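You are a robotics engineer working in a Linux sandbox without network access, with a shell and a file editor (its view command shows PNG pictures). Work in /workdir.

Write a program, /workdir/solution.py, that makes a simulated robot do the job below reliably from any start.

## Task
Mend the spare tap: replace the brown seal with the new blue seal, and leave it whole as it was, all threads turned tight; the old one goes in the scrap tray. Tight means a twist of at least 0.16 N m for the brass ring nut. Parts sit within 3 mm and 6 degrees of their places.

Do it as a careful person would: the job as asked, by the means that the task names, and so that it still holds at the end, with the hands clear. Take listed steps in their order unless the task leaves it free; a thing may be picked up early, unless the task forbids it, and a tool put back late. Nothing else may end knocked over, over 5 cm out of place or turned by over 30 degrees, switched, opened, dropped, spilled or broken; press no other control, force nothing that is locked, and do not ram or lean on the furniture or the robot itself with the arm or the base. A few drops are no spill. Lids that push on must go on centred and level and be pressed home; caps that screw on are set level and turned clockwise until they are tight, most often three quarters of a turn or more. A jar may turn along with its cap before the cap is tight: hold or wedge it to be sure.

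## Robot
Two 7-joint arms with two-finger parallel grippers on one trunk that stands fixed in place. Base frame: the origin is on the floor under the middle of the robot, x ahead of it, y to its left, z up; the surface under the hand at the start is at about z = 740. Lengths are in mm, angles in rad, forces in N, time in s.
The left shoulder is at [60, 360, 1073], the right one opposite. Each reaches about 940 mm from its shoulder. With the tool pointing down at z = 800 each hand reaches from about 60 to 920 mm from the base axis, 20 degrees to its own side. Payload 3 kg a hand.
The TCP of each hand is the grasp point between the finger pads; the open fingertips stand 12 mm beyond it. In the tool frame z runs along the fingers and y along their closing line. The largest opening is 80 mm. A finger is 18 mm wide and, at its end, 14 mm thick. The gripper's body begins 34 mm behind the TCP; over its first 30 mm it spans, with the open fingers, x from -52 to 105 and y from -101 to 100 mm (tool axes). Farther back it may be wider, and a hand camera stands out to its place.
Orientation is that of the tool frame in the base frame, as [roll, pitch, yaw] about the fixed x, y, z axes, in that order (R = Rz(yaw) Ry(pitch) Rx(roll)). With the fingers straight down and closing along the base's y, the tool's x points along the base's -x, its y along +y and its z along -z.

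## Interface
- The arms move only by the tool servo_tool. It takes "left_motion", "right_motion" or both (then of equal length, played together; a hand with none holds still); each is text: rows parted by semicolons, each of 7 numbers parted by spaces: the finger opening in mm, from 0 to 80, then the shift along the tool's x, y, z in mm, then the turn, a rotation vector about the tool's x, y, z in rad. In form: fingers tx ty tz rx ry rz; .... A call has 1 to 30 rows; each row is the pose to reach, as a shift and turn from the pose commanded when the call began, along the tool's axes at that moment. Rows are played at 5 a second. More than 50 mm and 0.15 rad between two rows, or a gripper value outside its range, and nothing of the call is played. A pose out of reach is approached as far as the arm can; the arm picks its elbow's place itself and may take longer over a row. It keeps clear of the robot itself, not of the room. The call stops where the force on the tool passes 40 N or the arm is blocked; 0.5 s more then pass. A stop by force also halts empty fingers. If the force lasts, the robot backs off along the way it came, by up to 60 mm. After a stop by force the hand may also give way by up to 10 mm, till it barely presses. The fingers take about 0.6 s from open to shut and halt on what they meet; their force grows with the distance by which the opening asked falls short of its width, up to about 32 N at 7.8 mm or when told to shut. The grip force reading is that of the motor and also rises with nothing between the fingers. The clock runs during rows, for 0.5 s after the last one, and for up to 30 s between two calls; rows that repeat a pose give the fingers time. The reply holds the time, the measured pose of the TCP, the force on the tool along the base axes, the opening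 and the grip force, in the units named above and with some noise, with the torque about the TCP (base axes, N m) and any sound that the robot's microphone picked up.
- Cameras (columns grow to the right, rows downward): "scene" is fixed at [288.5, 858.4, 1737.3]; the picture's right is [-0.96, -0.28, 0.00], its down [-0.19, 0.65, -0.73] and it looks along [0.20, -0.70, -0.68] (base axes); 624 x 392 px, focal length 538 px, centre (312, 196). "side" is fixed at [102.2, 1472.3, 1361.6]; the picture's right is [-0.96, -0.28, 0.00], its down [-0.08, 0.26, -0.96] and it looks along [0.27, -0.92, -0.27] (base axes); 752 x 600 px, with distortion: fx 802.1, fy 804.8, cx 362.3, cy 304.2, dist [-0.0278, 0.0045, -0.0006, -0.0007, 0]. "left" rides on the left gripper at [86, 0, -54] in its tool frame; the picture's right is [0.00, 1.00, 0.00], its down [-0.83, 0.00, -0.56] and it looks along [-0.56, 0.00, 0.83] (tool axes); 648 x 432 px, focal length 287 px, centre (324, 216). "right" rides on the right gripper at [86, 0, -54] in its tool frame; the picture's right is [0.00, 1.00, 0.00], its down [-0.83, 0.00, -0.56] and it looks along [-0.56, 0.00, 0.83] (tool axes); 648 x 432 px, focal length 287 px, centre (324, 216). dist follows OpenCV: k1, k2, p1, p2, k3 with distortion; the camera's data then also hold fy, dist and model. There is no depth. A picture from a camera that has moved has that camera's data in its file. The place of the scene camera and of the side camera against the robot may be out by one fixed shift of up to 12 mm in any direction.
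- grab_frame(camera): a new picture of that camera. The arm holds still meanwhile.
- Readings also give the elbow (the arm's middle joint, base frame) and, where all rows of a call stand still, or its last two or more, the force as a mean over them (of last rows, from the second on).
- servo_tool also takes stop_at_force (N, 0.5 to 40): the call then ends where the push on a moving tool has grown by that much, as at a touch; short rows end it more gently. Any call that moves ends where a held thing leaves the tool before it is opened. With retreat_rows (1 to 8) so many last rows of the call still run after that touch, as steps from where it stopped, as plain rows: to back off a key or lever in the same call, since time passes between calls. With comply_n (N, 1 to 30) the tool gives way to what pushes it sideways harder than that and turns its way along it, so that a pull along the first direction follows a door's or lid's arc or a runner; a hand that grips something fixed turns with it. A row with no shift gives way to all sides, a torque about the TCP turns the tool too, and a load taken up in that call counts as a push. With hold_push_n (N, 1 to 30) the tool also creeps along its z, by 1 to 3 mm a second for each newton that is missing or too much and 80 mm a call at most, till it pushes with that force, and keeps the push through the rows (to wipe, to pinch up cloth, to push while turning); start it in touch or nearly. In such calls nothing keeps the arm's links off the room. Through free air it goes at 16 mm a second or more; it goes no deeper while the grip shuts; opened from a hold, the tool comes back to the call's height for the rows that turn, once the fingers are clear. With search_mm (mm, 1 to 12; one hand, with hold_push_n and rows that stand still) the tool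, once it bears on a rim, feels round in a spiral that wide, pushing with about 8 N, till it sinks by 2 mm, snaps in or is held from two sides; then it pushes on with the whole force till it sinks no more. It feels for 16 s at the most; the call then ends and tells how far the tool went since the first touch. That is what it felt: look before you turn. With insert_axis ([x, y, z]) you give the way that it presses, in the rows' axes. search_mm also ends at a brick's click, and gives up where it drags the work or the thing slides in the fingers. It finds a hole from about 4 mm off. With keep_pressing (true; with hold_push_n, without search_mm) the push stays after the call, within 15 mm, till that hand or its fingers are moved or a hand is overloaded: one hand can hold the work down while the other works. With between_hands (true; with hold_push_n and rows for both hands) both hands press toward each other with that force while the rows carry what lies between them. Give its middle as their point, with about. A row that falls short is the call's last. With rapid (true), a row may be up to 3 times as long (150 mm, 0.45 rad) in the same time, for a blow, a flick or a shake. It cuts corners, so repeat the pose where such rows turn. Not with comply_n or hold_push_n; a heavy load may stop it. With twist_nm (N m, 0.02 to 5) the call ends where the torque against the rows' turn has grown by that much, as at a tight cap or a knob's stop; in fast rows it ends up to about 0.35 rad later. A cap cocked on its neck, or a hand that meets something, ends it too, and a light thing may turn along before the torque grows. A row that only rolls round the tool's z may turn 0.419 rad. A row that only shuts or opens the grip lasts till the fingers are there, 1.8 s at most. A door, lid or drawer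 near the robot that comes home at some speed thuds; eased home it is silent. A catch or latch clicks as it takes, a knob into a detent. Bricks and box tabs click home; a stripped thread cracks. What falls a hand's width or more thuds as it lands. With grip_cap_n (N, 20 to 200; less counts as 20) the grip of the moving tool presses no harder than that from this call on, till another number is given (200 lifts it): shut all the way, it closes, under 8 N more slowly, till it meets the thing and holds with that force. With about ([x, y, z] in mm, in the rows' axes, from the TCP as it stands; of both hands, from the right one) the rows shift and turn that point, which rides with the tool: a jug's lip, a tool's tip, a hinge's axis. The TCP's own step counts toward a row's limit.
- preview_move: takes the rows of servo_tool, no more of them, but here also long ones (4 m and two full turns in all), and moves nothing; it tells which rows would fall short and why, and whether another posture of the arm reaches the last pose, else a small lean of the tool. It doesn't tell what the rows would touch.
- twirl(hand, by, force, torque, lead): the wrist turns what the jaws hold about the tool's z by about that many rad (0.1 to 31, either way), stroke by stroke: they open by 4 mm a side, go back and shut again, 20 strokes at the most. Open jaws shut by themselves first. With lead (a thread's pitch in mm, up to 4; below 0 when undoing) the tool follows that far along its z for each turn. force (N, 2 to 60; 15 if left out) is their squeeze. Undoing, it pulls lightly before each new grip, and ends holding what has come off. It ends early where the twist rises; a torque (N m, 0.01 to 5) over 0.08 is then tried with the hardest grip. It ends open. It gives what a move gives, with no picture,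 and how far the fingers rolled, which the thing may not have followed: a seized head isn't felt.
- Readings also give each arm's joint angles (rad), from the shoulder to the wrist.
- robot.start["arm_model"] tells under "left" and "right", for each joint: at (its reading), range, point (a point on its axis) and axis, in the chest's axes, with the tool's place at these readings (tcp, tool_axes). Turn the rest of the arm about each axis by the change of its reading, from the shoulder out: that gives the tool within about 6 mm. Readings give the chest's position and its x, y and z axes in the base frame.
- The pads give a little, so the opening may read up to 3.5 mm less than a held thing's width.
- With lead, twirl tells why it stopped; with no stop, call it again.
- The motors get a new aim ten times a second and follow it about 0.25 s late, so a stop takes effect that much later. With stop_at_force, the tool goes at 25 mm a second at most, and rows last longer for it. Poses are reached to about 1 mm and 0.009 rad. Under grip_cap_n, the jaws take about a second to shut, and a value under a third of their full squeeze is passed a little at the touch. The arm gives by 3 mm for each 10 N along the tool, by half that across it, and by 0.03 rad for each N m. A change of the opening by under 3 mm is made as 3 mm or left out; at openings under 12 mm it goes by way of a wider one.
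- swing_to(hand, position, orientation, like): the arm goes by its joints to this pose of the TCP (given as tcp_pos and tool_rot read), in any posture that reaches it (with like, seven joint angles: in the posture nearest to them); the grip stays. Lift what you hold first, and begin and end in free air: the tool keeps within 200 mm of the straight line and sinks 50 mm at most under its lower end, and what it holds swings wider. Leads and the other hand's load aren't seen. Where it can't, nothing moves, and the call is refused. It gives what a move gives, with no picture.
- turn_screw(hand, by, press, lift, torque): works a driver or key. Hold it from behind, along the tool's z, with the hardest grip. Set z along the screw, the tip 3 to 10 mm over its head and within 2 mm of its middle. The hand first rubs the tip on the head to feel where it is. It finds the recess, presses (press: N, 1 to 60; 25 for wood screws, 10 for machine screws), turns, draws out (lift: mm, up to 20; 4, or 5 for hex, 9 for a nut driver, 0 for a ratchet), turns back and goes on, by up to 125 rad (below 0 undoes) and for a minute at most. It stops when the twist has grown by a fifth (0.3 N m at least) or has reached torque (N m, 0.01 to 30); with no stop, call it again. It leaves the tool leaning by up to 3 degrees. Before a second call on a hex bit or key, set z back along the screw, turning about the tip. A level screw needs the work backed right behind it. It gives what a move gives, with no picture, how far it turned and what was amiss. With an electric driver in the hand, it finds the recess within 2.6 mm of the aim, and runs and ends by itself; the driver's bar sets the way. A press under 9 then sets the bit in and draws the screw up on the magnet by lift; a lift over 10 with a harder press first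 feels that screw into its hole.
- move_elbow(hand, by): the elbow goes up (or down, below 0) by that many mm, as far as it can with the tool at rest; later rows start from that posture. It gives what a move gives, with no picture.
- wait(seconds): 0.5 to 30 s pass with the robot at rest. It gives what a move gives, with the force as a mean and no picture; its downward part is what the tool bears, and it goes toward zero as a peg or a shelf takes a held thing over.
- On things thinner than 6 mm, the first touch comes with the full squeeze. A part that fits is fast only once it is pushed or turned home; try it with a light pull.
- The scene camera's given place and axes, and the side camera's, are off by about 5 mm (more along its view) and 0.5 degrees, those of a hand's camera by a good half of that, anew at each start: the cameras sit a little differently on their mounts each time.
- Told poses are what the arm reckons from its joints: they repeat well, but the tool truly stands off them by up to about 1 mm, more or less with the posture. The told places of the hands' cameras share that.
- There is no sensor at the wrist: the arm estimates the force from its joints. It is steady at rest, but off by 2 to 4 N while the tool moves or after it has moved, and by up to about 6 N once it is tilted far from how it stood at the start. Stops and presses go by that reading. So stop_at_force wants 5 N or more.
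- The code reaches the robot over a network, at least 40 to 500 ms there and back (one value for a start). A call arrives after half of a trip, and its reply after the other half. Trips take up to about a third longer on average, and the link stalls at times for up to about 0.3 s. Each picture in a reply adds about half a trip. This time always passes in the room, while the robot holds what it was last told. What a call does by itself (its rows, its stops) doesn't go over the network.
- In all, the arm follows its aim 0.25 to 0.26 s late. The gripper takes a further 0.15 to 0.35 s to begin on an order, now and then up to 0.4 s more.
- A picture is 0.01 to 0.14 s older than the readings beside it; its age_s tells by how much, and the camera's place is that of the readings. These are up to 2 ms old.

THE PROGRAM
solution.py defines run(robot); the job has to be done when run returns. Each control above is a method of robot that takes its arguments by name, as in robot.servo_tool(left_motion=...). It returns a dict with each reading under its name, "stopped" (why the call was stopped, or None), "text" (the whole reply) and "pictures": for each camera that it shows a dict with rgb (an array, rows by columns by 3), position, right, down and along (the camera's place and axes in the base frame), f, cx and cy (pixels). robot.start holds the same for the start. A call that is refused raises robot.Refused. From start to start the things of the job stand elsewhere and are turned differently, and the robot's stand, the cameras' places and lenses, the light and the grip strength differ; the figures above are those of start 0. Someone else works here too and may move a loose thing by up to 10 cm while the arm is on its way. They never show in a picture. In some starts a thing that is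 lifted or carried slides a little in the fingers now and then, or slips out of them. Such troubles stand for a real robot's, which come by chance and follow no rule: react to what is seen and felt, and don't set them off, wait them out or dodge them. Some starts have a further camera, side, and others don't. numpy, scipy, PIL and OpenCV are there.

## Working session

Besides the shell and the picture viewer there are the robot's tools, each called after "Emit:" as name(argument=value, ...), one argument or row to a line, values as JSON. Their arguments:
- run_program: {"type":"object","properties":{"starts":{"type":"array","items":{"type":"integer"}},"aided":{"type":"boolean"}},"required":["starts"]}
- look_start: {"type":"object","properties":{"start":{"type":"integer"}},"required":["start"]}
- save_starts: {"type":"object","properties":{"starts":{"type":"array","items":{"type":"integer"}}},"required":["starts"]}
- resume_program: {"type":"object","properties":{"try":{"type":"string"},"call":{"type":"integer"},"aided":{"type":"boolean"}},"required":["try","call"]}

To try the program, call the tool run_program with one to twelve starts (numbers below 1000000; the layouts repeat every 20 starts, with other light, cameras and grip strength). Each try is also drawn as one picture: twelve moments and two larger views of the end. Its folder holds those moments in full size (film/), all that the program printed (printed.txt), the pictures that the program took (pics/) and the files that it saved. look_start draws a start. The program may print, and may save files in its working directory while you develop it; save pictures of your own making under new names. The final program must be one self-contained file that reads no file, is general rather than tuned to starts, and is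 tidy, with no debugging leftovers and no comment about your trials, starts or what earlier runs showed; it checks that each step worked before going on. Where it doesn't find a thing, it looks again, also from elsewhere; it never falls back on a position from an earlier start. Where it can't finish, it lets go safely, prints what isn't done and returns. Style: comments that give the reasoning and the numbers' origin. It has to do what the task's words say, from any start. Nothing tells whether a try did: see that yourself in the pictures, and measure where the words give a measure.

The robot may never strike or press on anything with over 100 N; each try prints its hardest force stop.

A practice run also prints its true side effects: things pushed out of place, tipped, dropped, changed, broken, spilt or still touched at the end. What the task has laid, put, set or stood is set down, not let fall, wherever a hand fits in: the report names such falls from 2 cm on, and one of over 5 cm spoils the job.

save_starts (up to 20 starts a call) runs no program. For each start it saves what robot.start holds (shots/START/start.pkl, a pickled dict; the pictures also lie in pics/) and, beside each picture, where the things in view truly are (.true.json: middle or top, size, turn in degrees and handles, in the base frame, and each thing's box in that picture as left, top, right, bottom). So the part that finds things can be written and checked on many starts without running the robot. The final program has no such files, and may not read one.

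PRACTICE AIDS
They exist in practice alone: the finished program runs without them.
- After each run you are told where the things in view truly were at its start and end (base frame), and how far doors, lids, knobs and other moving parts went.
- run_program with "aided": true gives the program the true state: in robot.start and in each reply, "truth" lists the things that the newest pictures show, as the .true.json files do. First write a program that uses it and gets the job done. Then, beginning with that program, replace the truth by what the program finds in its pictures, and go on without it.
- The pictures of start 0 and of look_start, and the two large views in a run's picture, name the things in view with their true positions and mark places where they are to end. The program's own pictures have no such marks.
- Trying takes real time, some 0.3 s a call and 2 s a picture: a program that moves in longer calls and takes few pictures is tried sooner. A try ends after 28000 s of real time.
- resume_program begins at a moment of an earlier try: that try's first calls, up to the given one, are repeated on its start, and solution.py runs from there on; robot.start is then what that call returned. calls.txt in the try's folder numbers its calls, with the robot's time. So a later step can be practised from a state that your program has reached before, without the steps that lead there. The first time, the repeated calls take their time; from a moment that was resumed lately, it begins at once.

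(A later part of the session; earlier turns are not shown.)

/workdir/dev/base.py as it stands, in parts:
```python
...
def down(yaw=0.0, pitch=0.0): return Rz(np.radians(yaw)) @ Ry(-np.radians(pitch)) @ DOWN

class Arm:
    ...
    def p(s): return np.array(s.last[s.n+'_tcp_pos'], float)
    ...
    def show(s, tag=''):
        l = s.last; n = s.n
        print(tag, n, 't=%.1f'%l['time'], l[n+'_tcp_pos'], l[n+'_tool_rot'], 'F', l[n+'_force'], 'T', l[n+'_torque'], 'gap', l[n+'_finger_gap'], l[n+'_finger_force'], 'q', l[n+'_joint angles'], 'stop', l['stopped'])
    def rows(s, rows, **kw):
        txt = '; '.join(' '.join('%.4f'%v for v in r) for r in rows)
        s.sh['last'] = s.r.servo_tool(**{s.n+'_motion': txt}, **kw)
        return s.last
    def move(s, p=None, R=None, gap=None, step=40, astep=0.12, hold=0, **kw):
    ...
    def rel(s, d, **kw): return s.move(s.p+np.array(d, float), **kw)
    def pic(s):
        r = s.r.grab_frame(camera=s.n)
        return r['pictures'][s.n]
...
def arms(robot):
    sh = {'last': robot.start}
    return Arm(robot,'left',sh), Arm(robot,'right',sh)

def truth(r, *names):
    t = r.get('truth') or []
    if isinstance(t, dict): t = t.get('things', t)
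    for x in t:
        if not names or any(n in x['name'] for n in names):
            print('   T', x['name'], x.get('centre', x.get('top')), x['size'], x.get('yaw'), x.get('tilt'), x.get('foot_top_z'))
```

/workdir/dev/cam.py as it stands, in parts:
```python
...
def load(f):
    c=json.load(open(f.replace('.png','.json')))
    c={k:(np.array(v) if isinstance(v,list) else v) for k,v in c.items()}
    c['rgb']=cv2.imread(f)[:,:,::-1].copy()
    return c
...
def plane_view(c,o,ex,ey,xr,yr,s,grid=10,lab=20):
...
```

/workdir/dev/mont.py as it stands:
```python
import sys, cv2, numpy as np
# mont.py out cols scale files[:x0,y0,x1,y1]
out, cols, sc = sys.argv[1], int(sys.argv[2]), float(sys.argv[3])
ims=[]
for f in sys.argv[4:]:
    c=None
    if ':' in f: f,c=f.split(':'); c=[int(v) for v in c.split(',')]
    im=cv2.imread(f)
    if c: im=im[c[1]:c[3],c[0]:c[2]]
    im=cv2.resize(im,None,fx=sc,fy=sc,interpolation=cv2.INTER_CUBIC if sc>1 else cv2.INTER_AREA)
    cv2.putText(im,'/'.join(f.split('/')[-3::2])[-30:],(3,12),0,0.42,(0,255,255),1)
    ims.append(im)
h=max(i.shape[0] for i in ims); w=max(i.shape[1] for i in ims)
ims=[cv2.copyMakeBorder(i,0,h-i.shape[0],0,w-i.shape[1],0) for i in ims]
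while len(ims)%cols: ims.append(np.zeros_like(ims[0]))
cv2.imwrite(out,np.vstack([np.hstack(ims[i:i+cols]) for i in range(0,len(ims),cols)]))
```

View /workdir/pics/a.png

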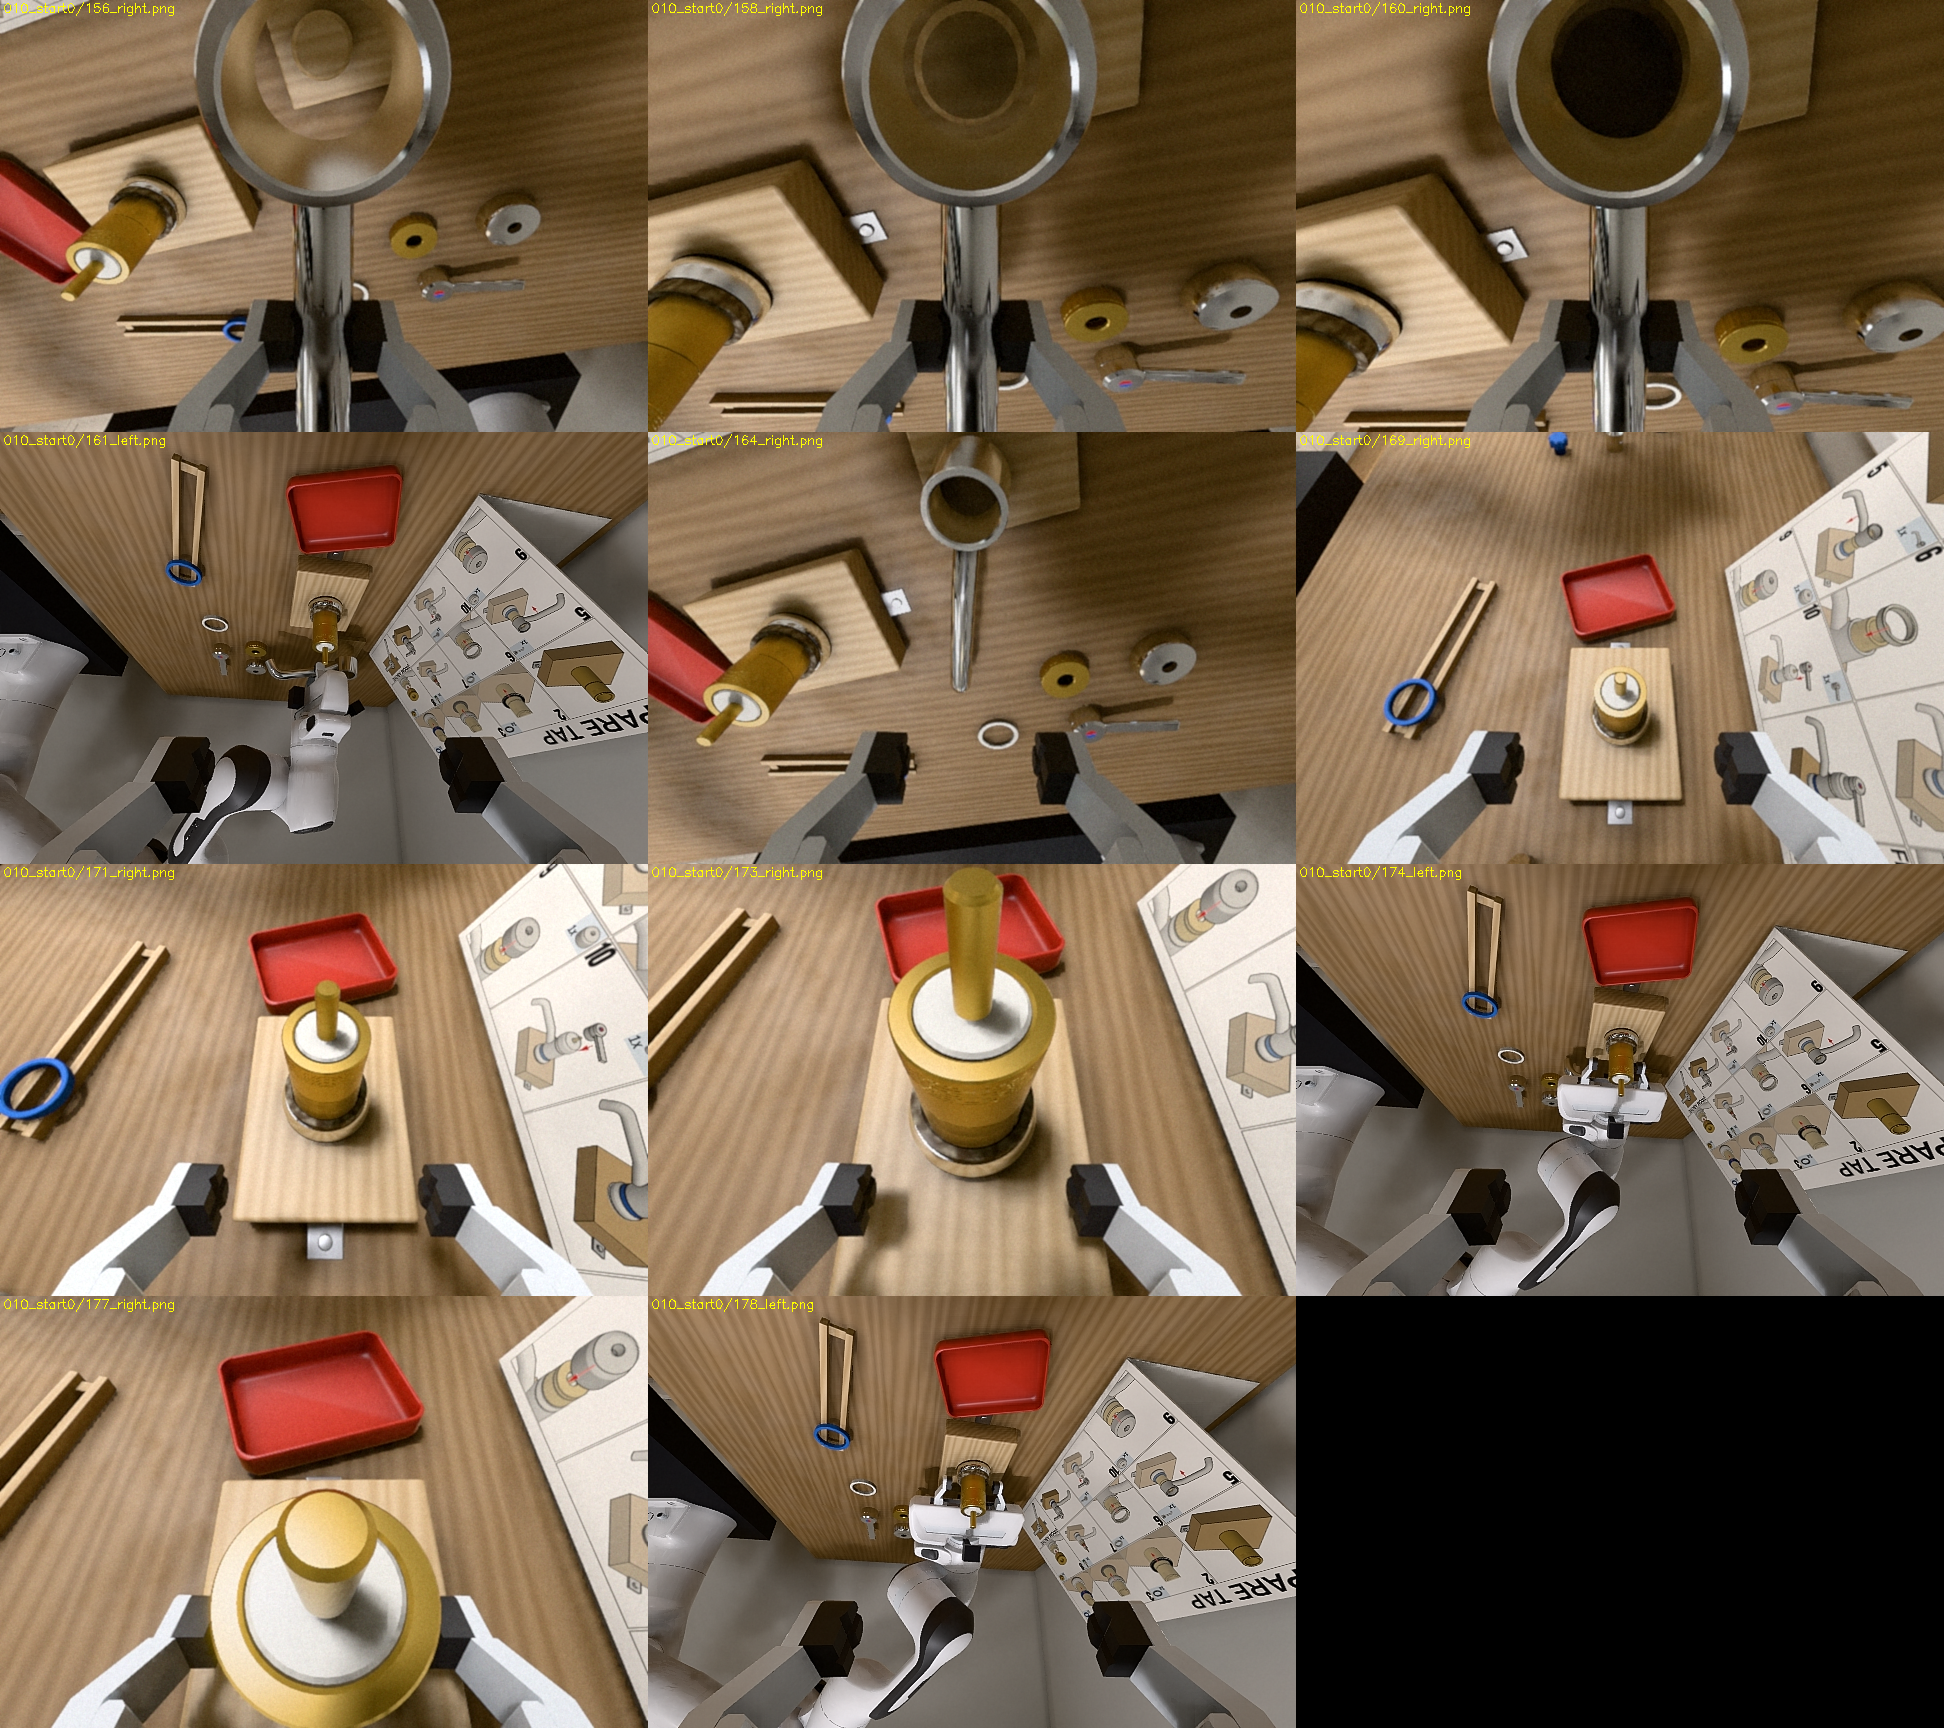

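```bash
cd /workdir; python3 - <<'EOF'
import sys; sys.path.insert(0,'dev')
from cam import *
P='runs/010_start0/pics/'
Q='runs/009_start0/pics/'
def v(f,o): return plane_view(load(f),o,[1,0,0],[0,-1,0],(-32,32),(-32,32),9,grid=5,lab=10)
ims=[v(P+'171_right.png',[685,0,854]),v(Q+'133_right.png',[685,0,854]),v(P+'158_right.png',[765,-180,782]),
     v(Q+'151_right.png',[685,0,937]),v(Q+'151_right.png',[685,0,901]),v('runs/007_start0/pics/104_right.png',[685,0,904])]
cv2.imwrite('pics/a.png',np.vstack([np.hstack(ims[:3]),np.hstack(ims[3:])]))
EOF
```

```text
(no output)
```

View /workdir/pics/a.png

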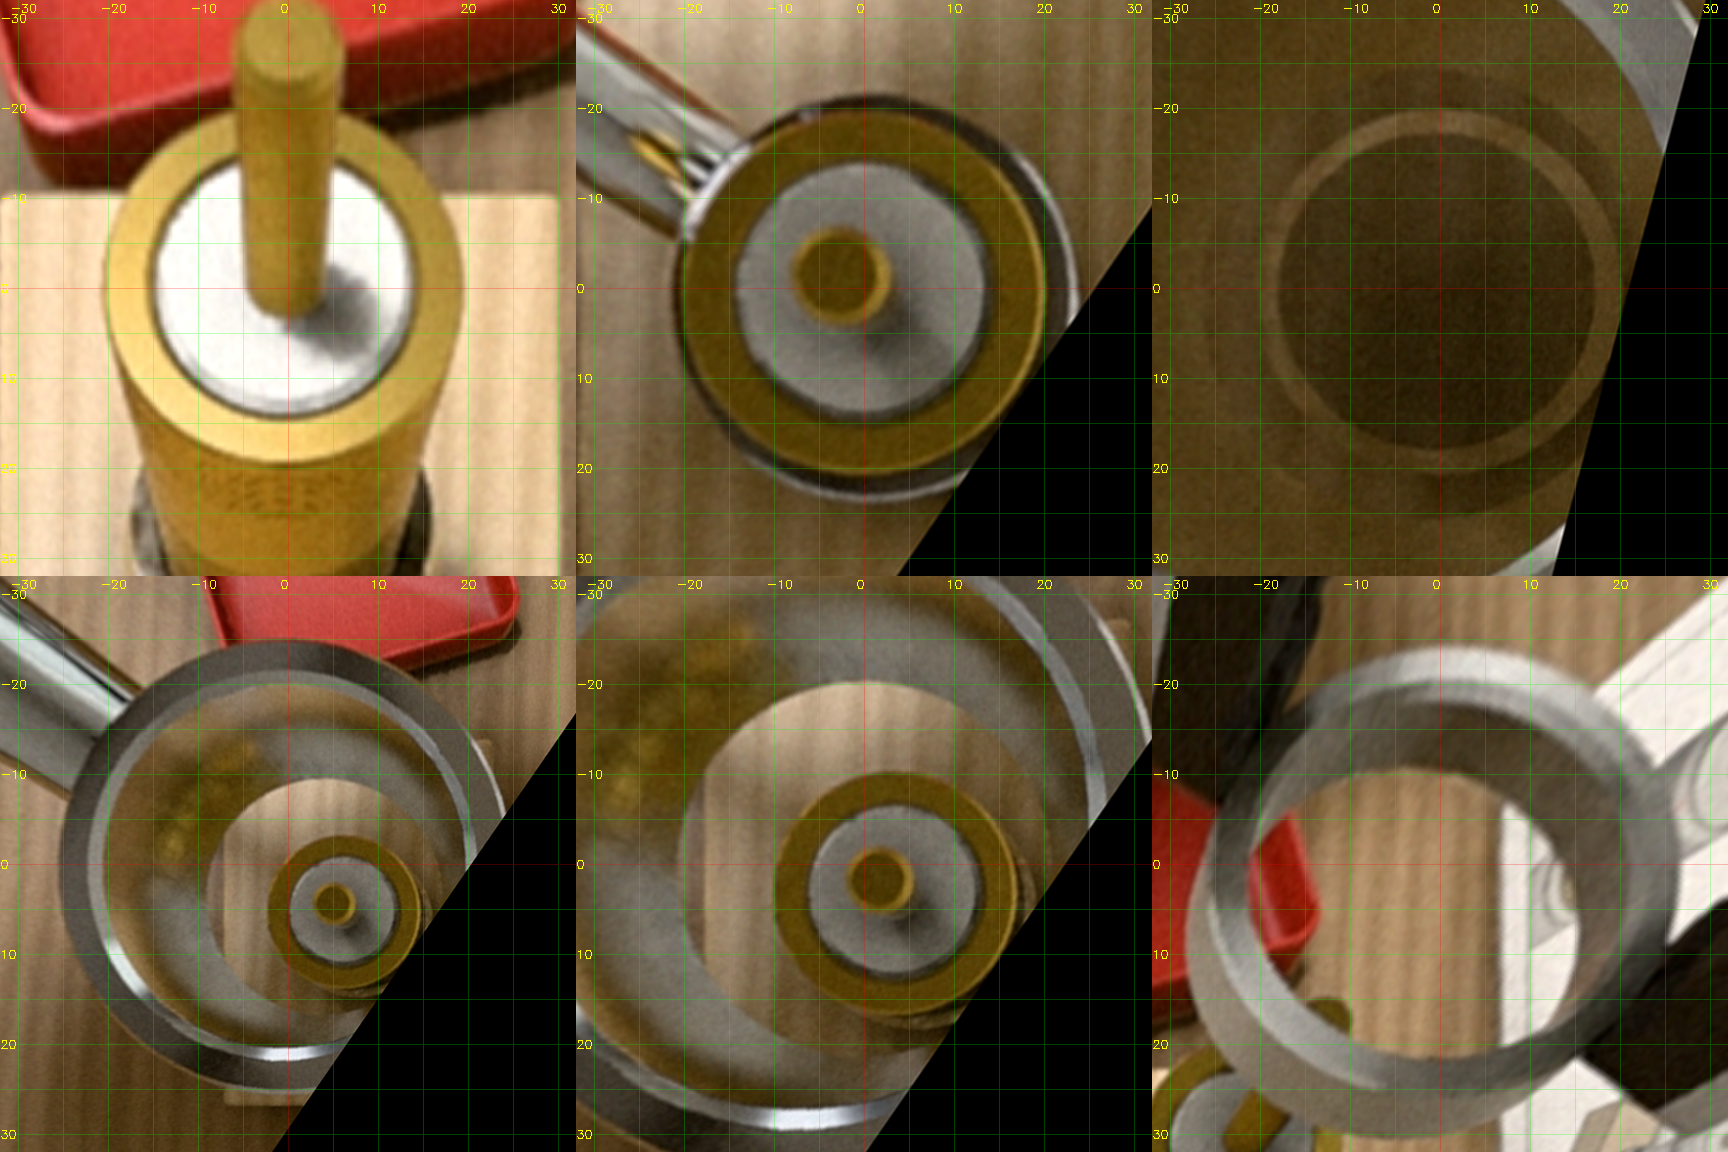

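```bash
cd /workdir; cat > dev/e10.py <<'EOF'
def run(robot):
    L, R = arms(robot); R.gap=70
    R.move([685,-4,806], down(-90,-60), gap=56, hold=2); R.show()
    for g in (51,48,45,0):
        R.rows([[g,0,0,0,0,0,0]]*3); R.show('g%d'%g); r=robot.grab_frame(camera='right'); truth(r,'brown','flange')
    R.gap=0
    for k in range(4):
        R.rel([0,0,2], hold=2); R.show('pull')
    r=robot.grab_frame(camera='right'); truth(r,'brown','flange')
    R.move([685,-4,840], step=4, stop_at_force=10); R.show();  r=robot.grab_frame(camera='right'); truth(r,'brown'); L.pic()
    R.move([685,-4,875], step=4, stop_at_force=10); R.show();  r=robot.grab_frame(camera='right'); truth(r,'brown')
    R.move([685,-4,910], step=4, stop_at_force=10); R.show();  r=robot.grab_frame(camera='right'); truth(r,'brown'); L.pic()
EOF
cat dev/base.py dev/e10.py > solution.py
```

```text
(no output)
```

Emit:
resume_program(
  try="010_start0",
  call=145,
  aided=true,
)

```text
start 0: the program ran to its end; ended at 336 s after 22 calls; force stops 0; side effects: none; picture: runs/011_start0/film.png
truly, at the start (base frame, mm): foot gasket middle [685.0, 0.0, 777.0], turned -90.0 degrees; foot flange middle [685.0, 0.0, 785.0], turned -90.0 degrees; blue seal middle [459.0, 18.0, 756.0], turned -104.0 degrees; swivel spout middle [621.0, 45.0, 839.0], turned 145.0 degrees; slip ring middle [685.0, 1.0, 840.0], turned -90.0 degrees; dome cover middle [685.0, 0.0, 856.0], turned -90.0 degrees; chrome handle middle [685.0, -37.0, 887.0], turned -90.0 degrees; brown seal middle [685.0, 0.0, 795.0], turned -90.0 degrees; scrap top [680.0, 161.0, 744.0], turned 17.0 degrees; ring rest middle [476.0, 86.0, 746.0], turned -104.0 degrees; scrap tray middle [680.0, 161.0, 751.0],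 turned 17.0 degrees; blue knob middle [575.0, 490.0, 753.0], turned -90.0 degrees; swan neck spout middle [675.0, 480.0, 810.0], turned -90.0 degrees; clear housing middle [565.0, 580.0, 804.0], turned -90.0 degrees
truly, at the end (base frame, mm): foot gasket middle [685.0, 0.0, 777.0], turned -90.0 degrees; foot flange middle [685.0, 0.0, 785.0], turned -90.0 degrees; blue seal middle [459.0, 18.0, 756.0], turned -104.0 degrees; swivel spout middle [681.0, -151.0, 785.0], turned 164.0 degrees; slip ring middle [480.0, -140.0, 744.0], turned -46.0 degrees; valve cartridge middle [685.0, 0.0, 853.0], turned -90.0 degrees; brass ring nut middle [560.0, -229.0, 748.0], turned -131.0 degrees; dome cover middle [559.0, -329.0, 752.0], turned -90.0 degrees; chrome handle middle [480.0, -287.0, 758.0], turned -90.0 degrees; brown seal middle [692.0, 2.0, 851.0], turned -78.0 degrees; scrap top [680.0, 161.0, 744.0], turned 17.0 degrees; scrap tray middle [680.0, 161.0, 751.0], turned 17.0 degrees; leaflet middle [929.0, 0.0, 873.0], turned -90.0 degrees; ring rest middle [476.0, 86.0, 746.0], turned -104.0 degrees; swan neck spout middle [675.0, 480.0, 810.0], turned -90.0 degrees; blue knob middle [575.0, 490.0, 753.0], turned -90.0 degrees
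.0] -90.0 0 [779.0, 791.0]
   T brown seal [685.0, 0.0, 795.0] [51.0, 51.0, 8.0] -90.0 1 [791.0, 800.0]
g45 right t=317.5 [685.4, -4.2, 806.1] [3.133, -1.044, 1.581] F [2.6, -1.0, 1.5] T [-0.02, 0.1, 0.26] gap 50.0 18.3 q [-0.215, 1.051, 0.73, 1.641, 0.85, 0.56, 0.979] stop None
   T foot flange [685.0, 0.0, 785.0] [58.0, 58.0, 12.0] -90.0 0 [779.0, 791.0]
   T brown seal [685.0, 0.0, 795.0] [51.0, 51.0, 8.0] -90.0 1 [791.0, 800.0]
g0 right t=319.4 [685.4, -4.2, 806.1] [3.133, -1.044, 1.581] F [2.5, -0.9, 1.4] T [-0.02, 0.08, 0.26] gap 49.8 31.8 q [-0.215, 1.051, 0.73, 1.641, 0.85, 0.56, 0.979] stop None
   T foot flange [685.0, 0.0, 785.0] [58.0, 58.0, 12.0] -90.0 0 [779.0, 791.0]
   T brown seal [685.0, 0.0, 795.0] [51.0, 51.0, 8.0] -90.0 1 [791.0, 800.0]
pull right t=321.4 [685.7, -4.4, 808.2] [3.133, -1.044, 1.581] F [2.0, -1.2, 1.4] T [-0.06, 0.09, 0.2] gap 49.8 31.6 q [-0.215, 1.047, 0.731, 1.644, 0.85, 0.562, 0.981] stop None
pull right t=322.8 [685.6, -4.4, 810.2] [3.133, -1.044, 1.581] F [2.5, -0.9, 1.1] T [-0.01, 0.14, 0.21] gap 49.8 31.7 q [-0.216, 1.042, 0.731, 1.646, 0.85, 0.562, 0.984] stop None
pull right t=324.2 [685.4, -4.1, 812.2] [3.133, -1.044, 1.581] F [3.2, -0.7, 0.6] T [0.06, 0.18, 0.31] gap 49.8 31.4 q [-0.216, 1.038, 0.731, 1.648, 0.852, 0.562, 0.986] stop None
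pull right t=325.7 [685.5, -4.2, 814.1] [3.133, -1.044, 1.581] F [2.6, -1.0, 0.7] T [0.04, 0.11, 0.25] gap 49.8 30.9 q [-0.218, 1.033, 0.733, 1.651, 0.852, 0.564, 0.988] stop None
   T foot flange [685.0, 0.0, 785.0] [58.0, 58.0, 12.0] -90.0 0 [779.0, 791.0]
   T brown seal [685.0, 0.0, 803.0] [51.0, 51.0, 8.0] -90.0 1 [799.0, 807.0]
 right t=328.4 [684.6, -4.0, 839.6] [3.133, -1.044, 1.581] F [2.4, -1.1, 1.1] T [0.04, 0.16, 0.16] gap 49.8 30.8 q [-0.23, 0.976, 0.744, 1.682, 0.86, 0.574, 1.016] stop None
   T brown seal [684.0, 0.0, 829.0] [51.0, 51.0, 8.0] -90.0 1 [824.0, 833.0]
 right t=332.0 [684.4, -3.7, 874.9] [3.133, -1.044, 1.581] F [3.7, -0.8, 0.8] T [-0.02, 0.21, 0.37] gap 49.8 31.1 q [-0.244, 0.901, 0.756, 1.712, 0.867, 0.597, 1.058] stop None
   T brown seal [685.0, 1.0, 864.0] [51.0, 51.0, 8.0] -90.0 1 [860.0, 868.0]
 right t=334.8 [686.1, -4.5, 910.4] [3.131, -1.044, 1.581] F [2.7, 0.3, 1.3] T [-0.12, 0.18, 0.31] gap 0.0 17.1 q [-0.257, 0.827, 0.764, 1.731, 0.871, 0.625, 1.107] stop stopped in row 9 (right hand): the held thing left the tool; the commanded pose is now the measured one
   T brown seal [692.0, 2.0, 852.0] [51.0, 51.0, 8.0] -78.0 43 [831.0, 872.0]
```

```bash
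cd /workdir; head -8 runs/011_start0/printed.txt | cut -c1-170; python3 dev/mont.py pics/a.png 3 1 $(ls runs/011_start0/pics/*.png | tail -6)
```

```text
 right t=311.6 [685.3, -4.1, 806.0] [3.133, -1.044, 1.581] F [2.6, -0.9, 1.5] T [-0.04, 0.09, 0.27] gap 55.6 0.2 q [-0.215, 1.051, 0.73, 1.641, 0.85, 0.56, 0.979] stop No
g51 right t=313.4 [685.4, -4.2, 806.1] [3.133, -1.044, 1.581] F [2.6, -0.8, 1.7] T [-0.02, 0.1, 0.25] gap 50.8 1.5 q [-0.215, 1.051, 0.73, 1.641, 0.85, 0.56, 0.979] stop 
   T foot flange [685.0, 0.0, 785.0] [58.0, 58.0, 12.0] -90.0 0 [779.0, 791.0]
   T brown seal [685.0, 0.0, 795.0] [51.0, 51.0, 8.0] -90.0 1 [791.0, 800.0]
g48 right t=315.5 [685.4, -4.2, 806.1] [3.133, -1.044, 1.581] F [2.6, -0.9, 1.5] T [-0.02, 0.09, 0.29] gap 50.4 8.3 q [-0.215, 1.051, 0.73, 1.641, 0.85, 0.56, 0.979] stop
   T foot flange [685.0, 0.0, 785.0] [58.0, 58.0, 12.0] -90.0 0 [779.0, 791.0]
   T brown seal [685.0, 0.0, 795.0] [51.0, 51.0, 8.0] -90.0 1 [791.0, 800.0]
g45 right t=317.5 [685.4, -4.2, 806.1] [3.133, -1.044, 1.581] F [2.6, -1.0, 1.5] T [-0.02, 0.1, 0.26] gap 50.0 18.3 q [-0.215, 1.051, 0.73, 1.641, 0.85, 0.56, 0.979] stop
```

View /workdir/pics/a.png

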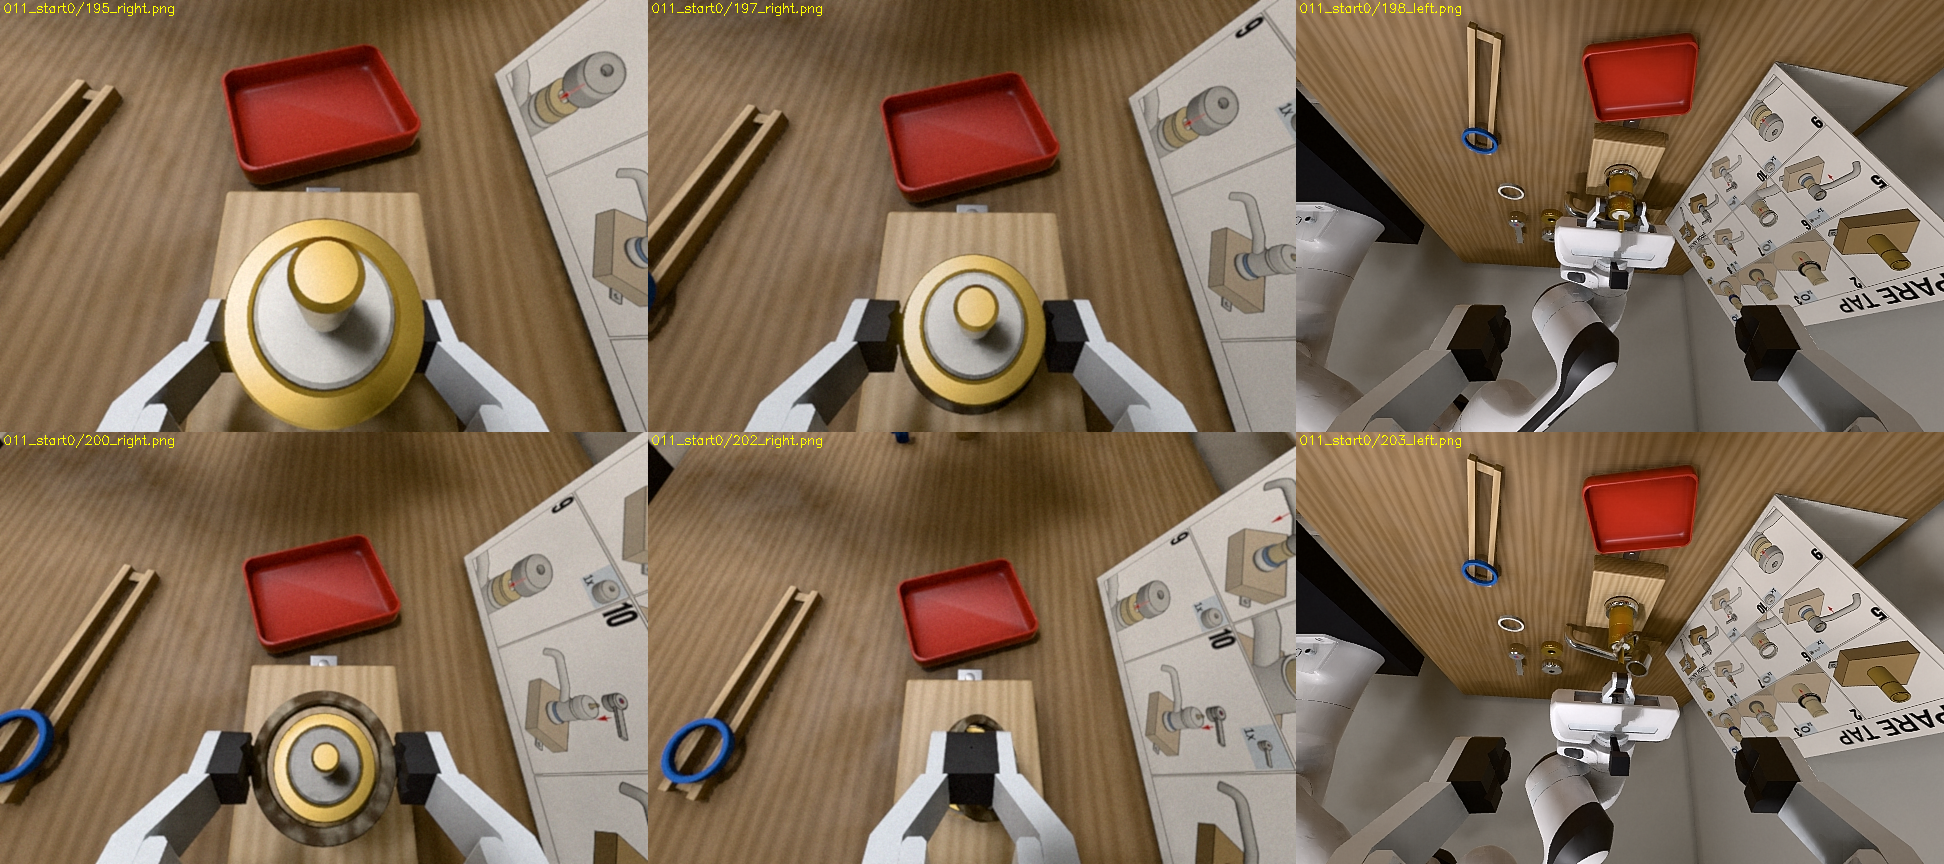

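```bash
cd /workdir; cat > dev/e11.py <<'EOF'
def run(robot):
    L, R = arms(robot); R.gap=70
    R.move([685,-1.5,805.5], down(-90,-60), gap=56, hold=2, stop_at_force=6); R.show()
    R.move(gap=0, hold=3); R.show()
    for z in (830,860,880,890,900,910,930):
        R.move([685,-1.5,z], step=4, stop_at_force=10); R.show();  r=robot.grab_frame(camera='right'); truth(r,'brown')
    R.sh['last']=robot.wait(seconds=10); R.show()
    R.move([685,-60,930]); R.show()
EOF
cat dev/base.py dev/e11.py > solution.py
```

```text
(no output)
```

Emit:
resume_program(
  try="010_start0",
  call=145,
  aided=true,
)

```text
start 0: the program ran to its end; ended at 342 s after 18 calls; force stops 0; side effects: none; picture: runs/012_start0/film.png
truly, at the start (base frame, mm): foot gasket middle [685.0, 0.0, 777.0], turned -90.0 degrees; foot flange middle [685.0, 0.0, 785.0], turned -90.0 degrees; blue seal middle [459.0, 18.0, 756.0], turned -104.0 degrees; swivel spout middle [621.0, 45.0, 839.0], turned 145.0 degrees; slip ring middle [685.0, 1.0, 840.0], turned -90.0 degrees; dome cover middle [685.0, 0.0, 856.0], turned -90.0 degrees; chrome handle middle [685.0, -37.0, 887.0], turned -90.0 degrees; brown seal middle [685.0, 0.0, 795.0], turned -90.0 degrees; scrap top [680.0, 161.0, 744.0], turned 17.0 degrees; ring rest middle [476.0, 86.0, 746.0], turned -104.0 degrees; scrap tray middle [680.0, 161.0, 751.0], turned 17.0 degrees; blue knob middle [575.0, 490.0, 753.0], turned -90.0 degrees; swan neck spout middle [675.0, 480.0, 810.0], turned -90.0 degrees; clear housing middle [565.0, 580.0, 804.0], turned -90.0 degrees
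truly, at the end (base frame, mm): foot gasket middle [685.0, 0.0, 777.0], turned -90.0 degrees; foot flange middle [684.0, 0.0, 785.0], turned -90.0 degrees; blue seal middle [459.0, 18.0, 756.0], turned -104.0 degrees; swivel spout middle [681.0, -151.0, 785.0], turned 164.0 degrees; slip ring middle [480.0, -140.0, 744.0], turned -46.0 degrees; valve cartridge middle [685.0, 0.0, 853.0], turned -90.0 degrees; brass ring nut middle [560.0, -229.0, 748.0], turned -131.0 degrees; dome cover middle [559.0, -329.0, 752.0], turned -90.0 degrees; chrome handle middle [480.0, -287.0, 758.0], turned -90.0 degrees; brown seal middle [677.0, -1.0, 853.0], turned -82.0 degrees; scrap top [680.0, 161.0, 744.0], turned 17.0 degrees; leaflet middle [929.0, 0.0, 873.0], turned -90.0 degrees; scrap tray middle [680.0, 161.0, 751.0], turned 17.0 degrees; ring rest middle [476.0, 86.0, 746.0], turned -104.0 degrees; swan neck spout middle [675.0, 480.0, 810.0], turned -90.0 degrees; blue knob middle [575.0, 490.0, 753.0], turned -90.0 degrees
, -1.0, 1.4] T [-0.06, 0.04, 0.26] gap 55.6 0.2 q [-0.211, 1.052, 0.73, 1.639, 0.85, 0.557, 0.981] stop None
 right t=313.6 [685.1, -1.9, 806.0] [3.133, -1.044, 1.581] F [2.5, -1.0, 1.4] T [-0.04, 0.05, 0.25] gap 49.8 32.4 q [-0.211, 1.052, 0.73, 1.639, 0.85, 0.559, 0.981] stop None
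 right t=315.8 [685.4, -1.4, 829.2] [3.133, -1.044, 1.581] F [3.9, -1.0, 1.9] T [-0.1, 0.19, 0.37] gap 49.8 32.2 q [-0.22, 1.002, 0.738, 1.665, 0.857, 0.569, 1.007] stop None
   T brown seal [685.0, 1.0, 818.0] [51.0, 51.0, 8.0] -90.0 0 [814.0, 823.0]
 right t=318.7 [684.9, -1.7, 860.9] [3.133, -1.044, 1.581] F [3.2, -1.2, 1.9] T [-0.15, 0.26, 0.36] gap 49.8 31.9 q [-0.234, 0.932, 0.75, 1.698, 0.866, 0.585, 1.044] stop None
   T brown seal [685.0, 1.0, 850.0] [51.0, 51.0, 8.0] -90.0 0 [846.0, 854.0]
 right t=320.9 [684.6, -1.4, 879.3] [3.133, -1.044, 1.581] F [2.4, -0.9, 0.9] T [0.02, 0.25, 0.23] gap 49.8 32.6 q [-0.241, 0.892, 0.757, 1.714, 0.869, 0.597, 1.066] stop None
   T brown seal [684.0, 1.0, 869.0] [51.0, 51.0, 8.0] -90.0 0 [864.0, 873.0]
 right t=322.8 [684.8, -1.2, 889.8] [3.133, -1.044, 1.581] F [3.5, -1.3, 0.9] T [0.0, 0.24, 0.24] gap 49.8 31.8 q [-0.244, 0.871, 0.761, 1.719, 0.871, 0.606, 1.08] stop None
   T brown seal [685.0, 1.0, 879.0] [51.0, 51.0, 8.0] -90.0 0 [875.0, 883.0]
 right t=324.9 [685.3, -1.9, 900.3] [3.131, -1.042, 1.581] F [2.6, -0.1, 1.8] T [-0.16, 0.12, 0.25] gap 0.0 0.1 q [-0.25, 0.848, 0.763, 1.726, 0.871, 0.613, 1.094] stop stopped in row 3 (right hand): the held thing left the tool; the commanded pose is now the measured one
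   T brown seal [677.0, 0.0, 853.0] [51.0, 51.0, 8.0] -82.0 44 [830.0, 876.0]
 right t=326.8 [685.1, -1.3, 910.0] [3.131, -1.042, 1.581] F [3.4, 0.7, 1.5] T [-0.17, 0.22, 0.31] gap 0.0 25.2 q [-0.251, 0.829, 0.766, 1.73, 0.873, 0.62, 1.107] stop None
   T brown seal [677.0, -1.0, 853.0] [51.0, 51.0, 8.0] -82.0 46 [829.0, 876.0]
 right t=329.2 [684.9, -1.4, 930.4] [3.133, -1.042, 1.579] F [2.7, -0.7, 1.6] T [-0.05, 0.11, 0.23] gap 0.0 25.7 q [-0.258, 0.789, 0.771, 1.74, 0.876, 0.639, 1.134] stop None
   T brown seal [677.0, -1.0, 853.0] [51.0, 51.0, 8.0] -82.0 46 [829.0, 876.0]
 right t=340.5 [685.0, -1.4, 930.3] [3.131, -1.042, 1.581] F [2.8, -0.6, 1.6] T [-0.05, 0.13, 0.23] gap 0.0 24.9 q [-0.258, 0.789, 0.771, 1.74, 0.874, 0.639, 1.134] stop None
 right t=341.7 [684.6, -60.4, 929.5] [3.131, -1.044, 1.581] F [2.9, 0.9, 2.5] T [-0.18, 0.21, 0.27] gap 0.0 25.2 q [-0.368, 0.735, 0.764, 1.81, 0.887, 0.714, 1.075] stop None
```

```bash
cd /workdir; ls -ld --time-style=full-iso runs/* | awk '{print $7,$9}'; tail -3 runs/012_start0/calls.txt
```

```text
06:11:24.052017779 runs/002_start0
06:14:37.968009070 runs/003_start0
06:16:26.156004212 runs/004_start0
06:18:51.011997707 runs/005_start0
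06:21:31.895990481 runs/006_start0
06:23:26.835985320 runs/007_start0
06:25:51.291978832 runs/008_start0
06:30:17.647966870 runs/009_start0
06:31:55.123962493 runs/010_start0
06:34:10.495956414 runs/011_start0
06:35:34.787952628 runs/012_start0
161 329.6 s grab_frame
162 340.5 s wait
163 341.7 s servo_tool
```

```bash
cd /workdir; cat > dev/e12.py <<'EOF'
def run(robot):
    L, R = arms(robot); R.gap=0
    u=np.array([np.cos(np.radians(145.5)),np.sin(np.radians(145.5)),0]); v=np.array([-u[1],u[0],0])
    g=np.array([685,0,0])+72*u
    RR=down(145.5,2.0)
    for off in [(0,0),(1,0),(2,0),(-1,0),(-2,0),(0,1),(0,2),(0,-1),(0,-2)]:
        o=off[0]*u+off[1]*v
        R.move(g+o+[0,0,906], RR); R.move(g+o+[0,0,906], RR)
        p0=R.p
        r=R.move(g+o+[0,0,880], RR, step=2, stop_at_force=5)
        print(off, (p0-g).round(1), (R.p-g).round(1), r['right_force'], r['right_torque'], bool(r['stopped'])); truth(r,'swivel')
        R.rel([0,0,906-R.p[2]], step=5)
EOF
cat dev/base.py dev/e12.py > solution.py
```

```text
(no output)
```

Emit:
resume_program(
  try="009_start0",
  call=119,
  aided=true,
)

```text
start 0: the program ran to its end; ended at 337 s after 36 calls; force stops 0; side effects: mt spout is still touched; picture: runs/013_start0/film.png
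truly, at the start (base frame, mm): foot gasket middle [685.0, 0.0, 777.0], turned -90.0 degrees; foot flange middle [685.0, 0.0, 785.0], turned -90.0 degrees; blue seal middle [459.0, 18.0, 756.0], turned -104.0 degrees; swivel spout middle [621.0, 45.0, 839.0], turned 145.0 degrees; slip ring middle [685.0, 1.0, 840.0], turned -90.0 degrees; dome cover middle [685.0, 0.0, 856.0], turned -90.0 degrees; chrome handle middle [685.0, -37.0, 887.0], turned -90.0 degrees; brown seal middle [685.0, 0.0, 795.0], turned -90.0 degrees; scrap top [680.0, 161.0, 744.0], turned 17.0 degrees; ring rest middle [476.0, 86.0, 746.0], turned -104.0 degrees; scrap tray middle [680.0, 161.0, 751.0], turned 17.0 degrees; blue knob middle [575.0, 490.0, 753.0], turned -90.0 degrees; swan neck spout middle [675.0, 480.0, 810.0], turned -90.0 degrees; clear housing middle [565.0, 580.0, 804.0], turned -90.0 degrees
truly, at the end (base frame, mm): foot gasket middle [685.0, 0.0, 777.0], turned -90.0 degrees; foot flange middle [685.0, 0.0, 785.0], turned -90.0 degrees; blue seal middle [459.0, 18.0, 756.0], turned -104.0 degrees; swivel spout middle [622.0, 45.0, 901.0], turned 146.0 degrees; slip ring middle [480.0, -140.0, 744.0], turned -46.0 degrees; valve cartridge middle [685.0, 0.0, 853.0], turned -90.0 degrees; brass ring nut middle [560.0, -229.0, 748.0], turned -131.0 degrees; dome cover middle [559.0, -329.0, 752.0], turned -90.0 degrees; chrome handle middle [480.0, -287.0, 758.0], turned -90.0 degrees; brown seal middle [685.0, 0.0, 795.0], turned -90.0 degrees; scrap top [680.0, 161.0, 744.0], turned 17.0 degrees; scrap tray middle [680.0, 161.0, 751.0], turned 17.0 degrees; ring rest middle [476.0, 86.0, 746.0], turned -104.0 degrees; leaflet middle [929.0, 0.0, 873.0], turned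 -90.0 degrees; swan neck spout middle [675.0, 480.0, 810.0], turned -90.0 degrees; blue knob middle [575.0, 490.0, 753.0], turned -90.0 degrees
(0, 0) [-3.000e-01 -7.000e-01  9.063e+02] [0.000e+00 2.000e-01 8.804e+02] [1.6, 0.8, -1.6] [-0.08, 0.11, -0.07] False
   T swivel spout [620.0, 45.0, 876.0] [207.0, 51.0, 83.0] 146.0 0 [834.0, 918.0]
(1, 0) [-8.000e-01  1.300e+00  9.063e+02] [-8.000e-01  0.000e+00  8.805e+02] [2.8, 1.6, -0.9] [-0.14, -0.01, 0.09] False
   T swivel spout [619.0, 44.0, 876.0] [207.0, 51.0, 83.0] 146.0 2 [832.0, 920.0]
(2, 0) [ -1.5   1.5 906. ] [-1.100e+00  7.000e-01  8.808e+02] [2.9, 0.7, -0.8] [0.07, 0.18, 0.12] False
   T swivel spout [619.0, 45.0, 876.0] [207.0, 51.0, 83.0] 146.0 2 [830.0, 922.0]
(-1, 0) [ 8.000e-01 -8.000e-01  9.061e+02] [ 5.000e-01 -9.000e-01  8.954e+02] [1.4, 0.6, -2.0] [-0.01, 0.31, -0.05] True
   T swivel spout [621.0, 43.0, 890.0] [207.0, 51.0, 83.0] 146.0 7 [837.0, 944.0]
(-2, 0) [  1.7  -1.4 905.9] [  2.1  -1.1 893.9] [2.6, 1.3, -2.5] [-0.21, 0.3, 0.0] True
   T swivel spout [623.0, 43.0, 889.0] [207.0, 51.0, 83.0] 145.0 9 [832.0, 946.0]
(0, 1) [-8.000e-01 -1.100e+00  9.062e+02] [-6.000e-01 -4.000e-01  8.909e+02] [1.8, 0.3, -2.8] [-0.05, 0.29, 0.04] True
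   T swivel spout [620.0, 44.0, 886.0] [207.0, 51.0, 83.0] 146.0 12 [823.0, 948.0]
(0, 2) [ -1.3  -1.8 906. ] [ -1.2  -1.  889.9] [0.1, -1.2, -1.7] [0.09, 0.0, 0.01] True
   T swivel spout [619.0, 43.0, 885.0] [207.0, 51.0, 83.0] 145.0 12 [822.0, 947.0]
(0, -1) [4.000e-01 1.600e+00 9.055e+02] [3.000e-01 1.100e+00 8.873e+02] [0.8, 0.1, -1.9] [0.05, 0.16, 0.0] True
   T swivel spout [621.0, 45.0, 882.0] [207.0, 51.0, 83.0] 146.0 15 [814.0, 950.0]
(0, -2) [  1.2   1.9 905.8] [  1.4   1.8 886.1] [0.6, 0.6, -2.4] [-0.12, 0.08, -0.01] True
   T swivel spout [622.0, 45.0, 881.0] [207.0, 51.0, 83.0] 146.0 17 [810.0, 951.0]
```

```bash
cd /workdir; cat > dev/e13.py <<'EOF'
def run(robot):
    np.set_printoptions(precision=2, suppress=True, linewidth=200)
    L, R = arms(robot); R.gap=80
    pc, Rc = R.p, R.R
    def go(p, RR, step=40, hold=0, **kw):
        nonlocal pc, Rc
        d = Rc.T@(np.array(p,float)-pc); w = Rot.from_matrix(Rc.T@RR).as_rotvec()
        n = int(max(1, np.ceil(np.linalg.norm(d)/step), np.ceil(np.linalg.norm(w)/0.12)))
        rows=[[80,*(d*k/n),*(w*k/n)] for k in range(1,n+1)]; rows+=[rows[-1]]*hold
        r=R.rows(rows, **kw); dd=np.array(p)-pc; pc, Rc = np.array(p,float), RR
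        print('d',dd,'e',R.p-pc, 1000*Rot.from_matrix(R.R@Rc.T).as_rotvec(), 'F', r['right_force'], r['time'])
    go([600,-100,980],down(90))
    go([600,-100,980],down(90))
    go([600,-100,980],down(90),hold=8)
    for k in range(6): go(pc+[0.3,0,0],Rc)
    for k in range(6): go(pc+[0,0.3,0],Rc)
    for k in range(6): go(pc+[0,0,-2],Rc)
    for k in range(4): go(pc+[0,0,-10],Rc,step=2)
    for k in range(4): go(pc+[0,0,10],Rc,step=2)
    for k in range(4): go(pc+[0,0,-10],Rc,step=2,stop_at_force=6)
    for k in range(3):
        go([650,-50,1000],down(60)); go([600,-100,940],down(90))
EOF
cat dev/base.py dev/e13.py > solution.py
```

```text
(no output)
```

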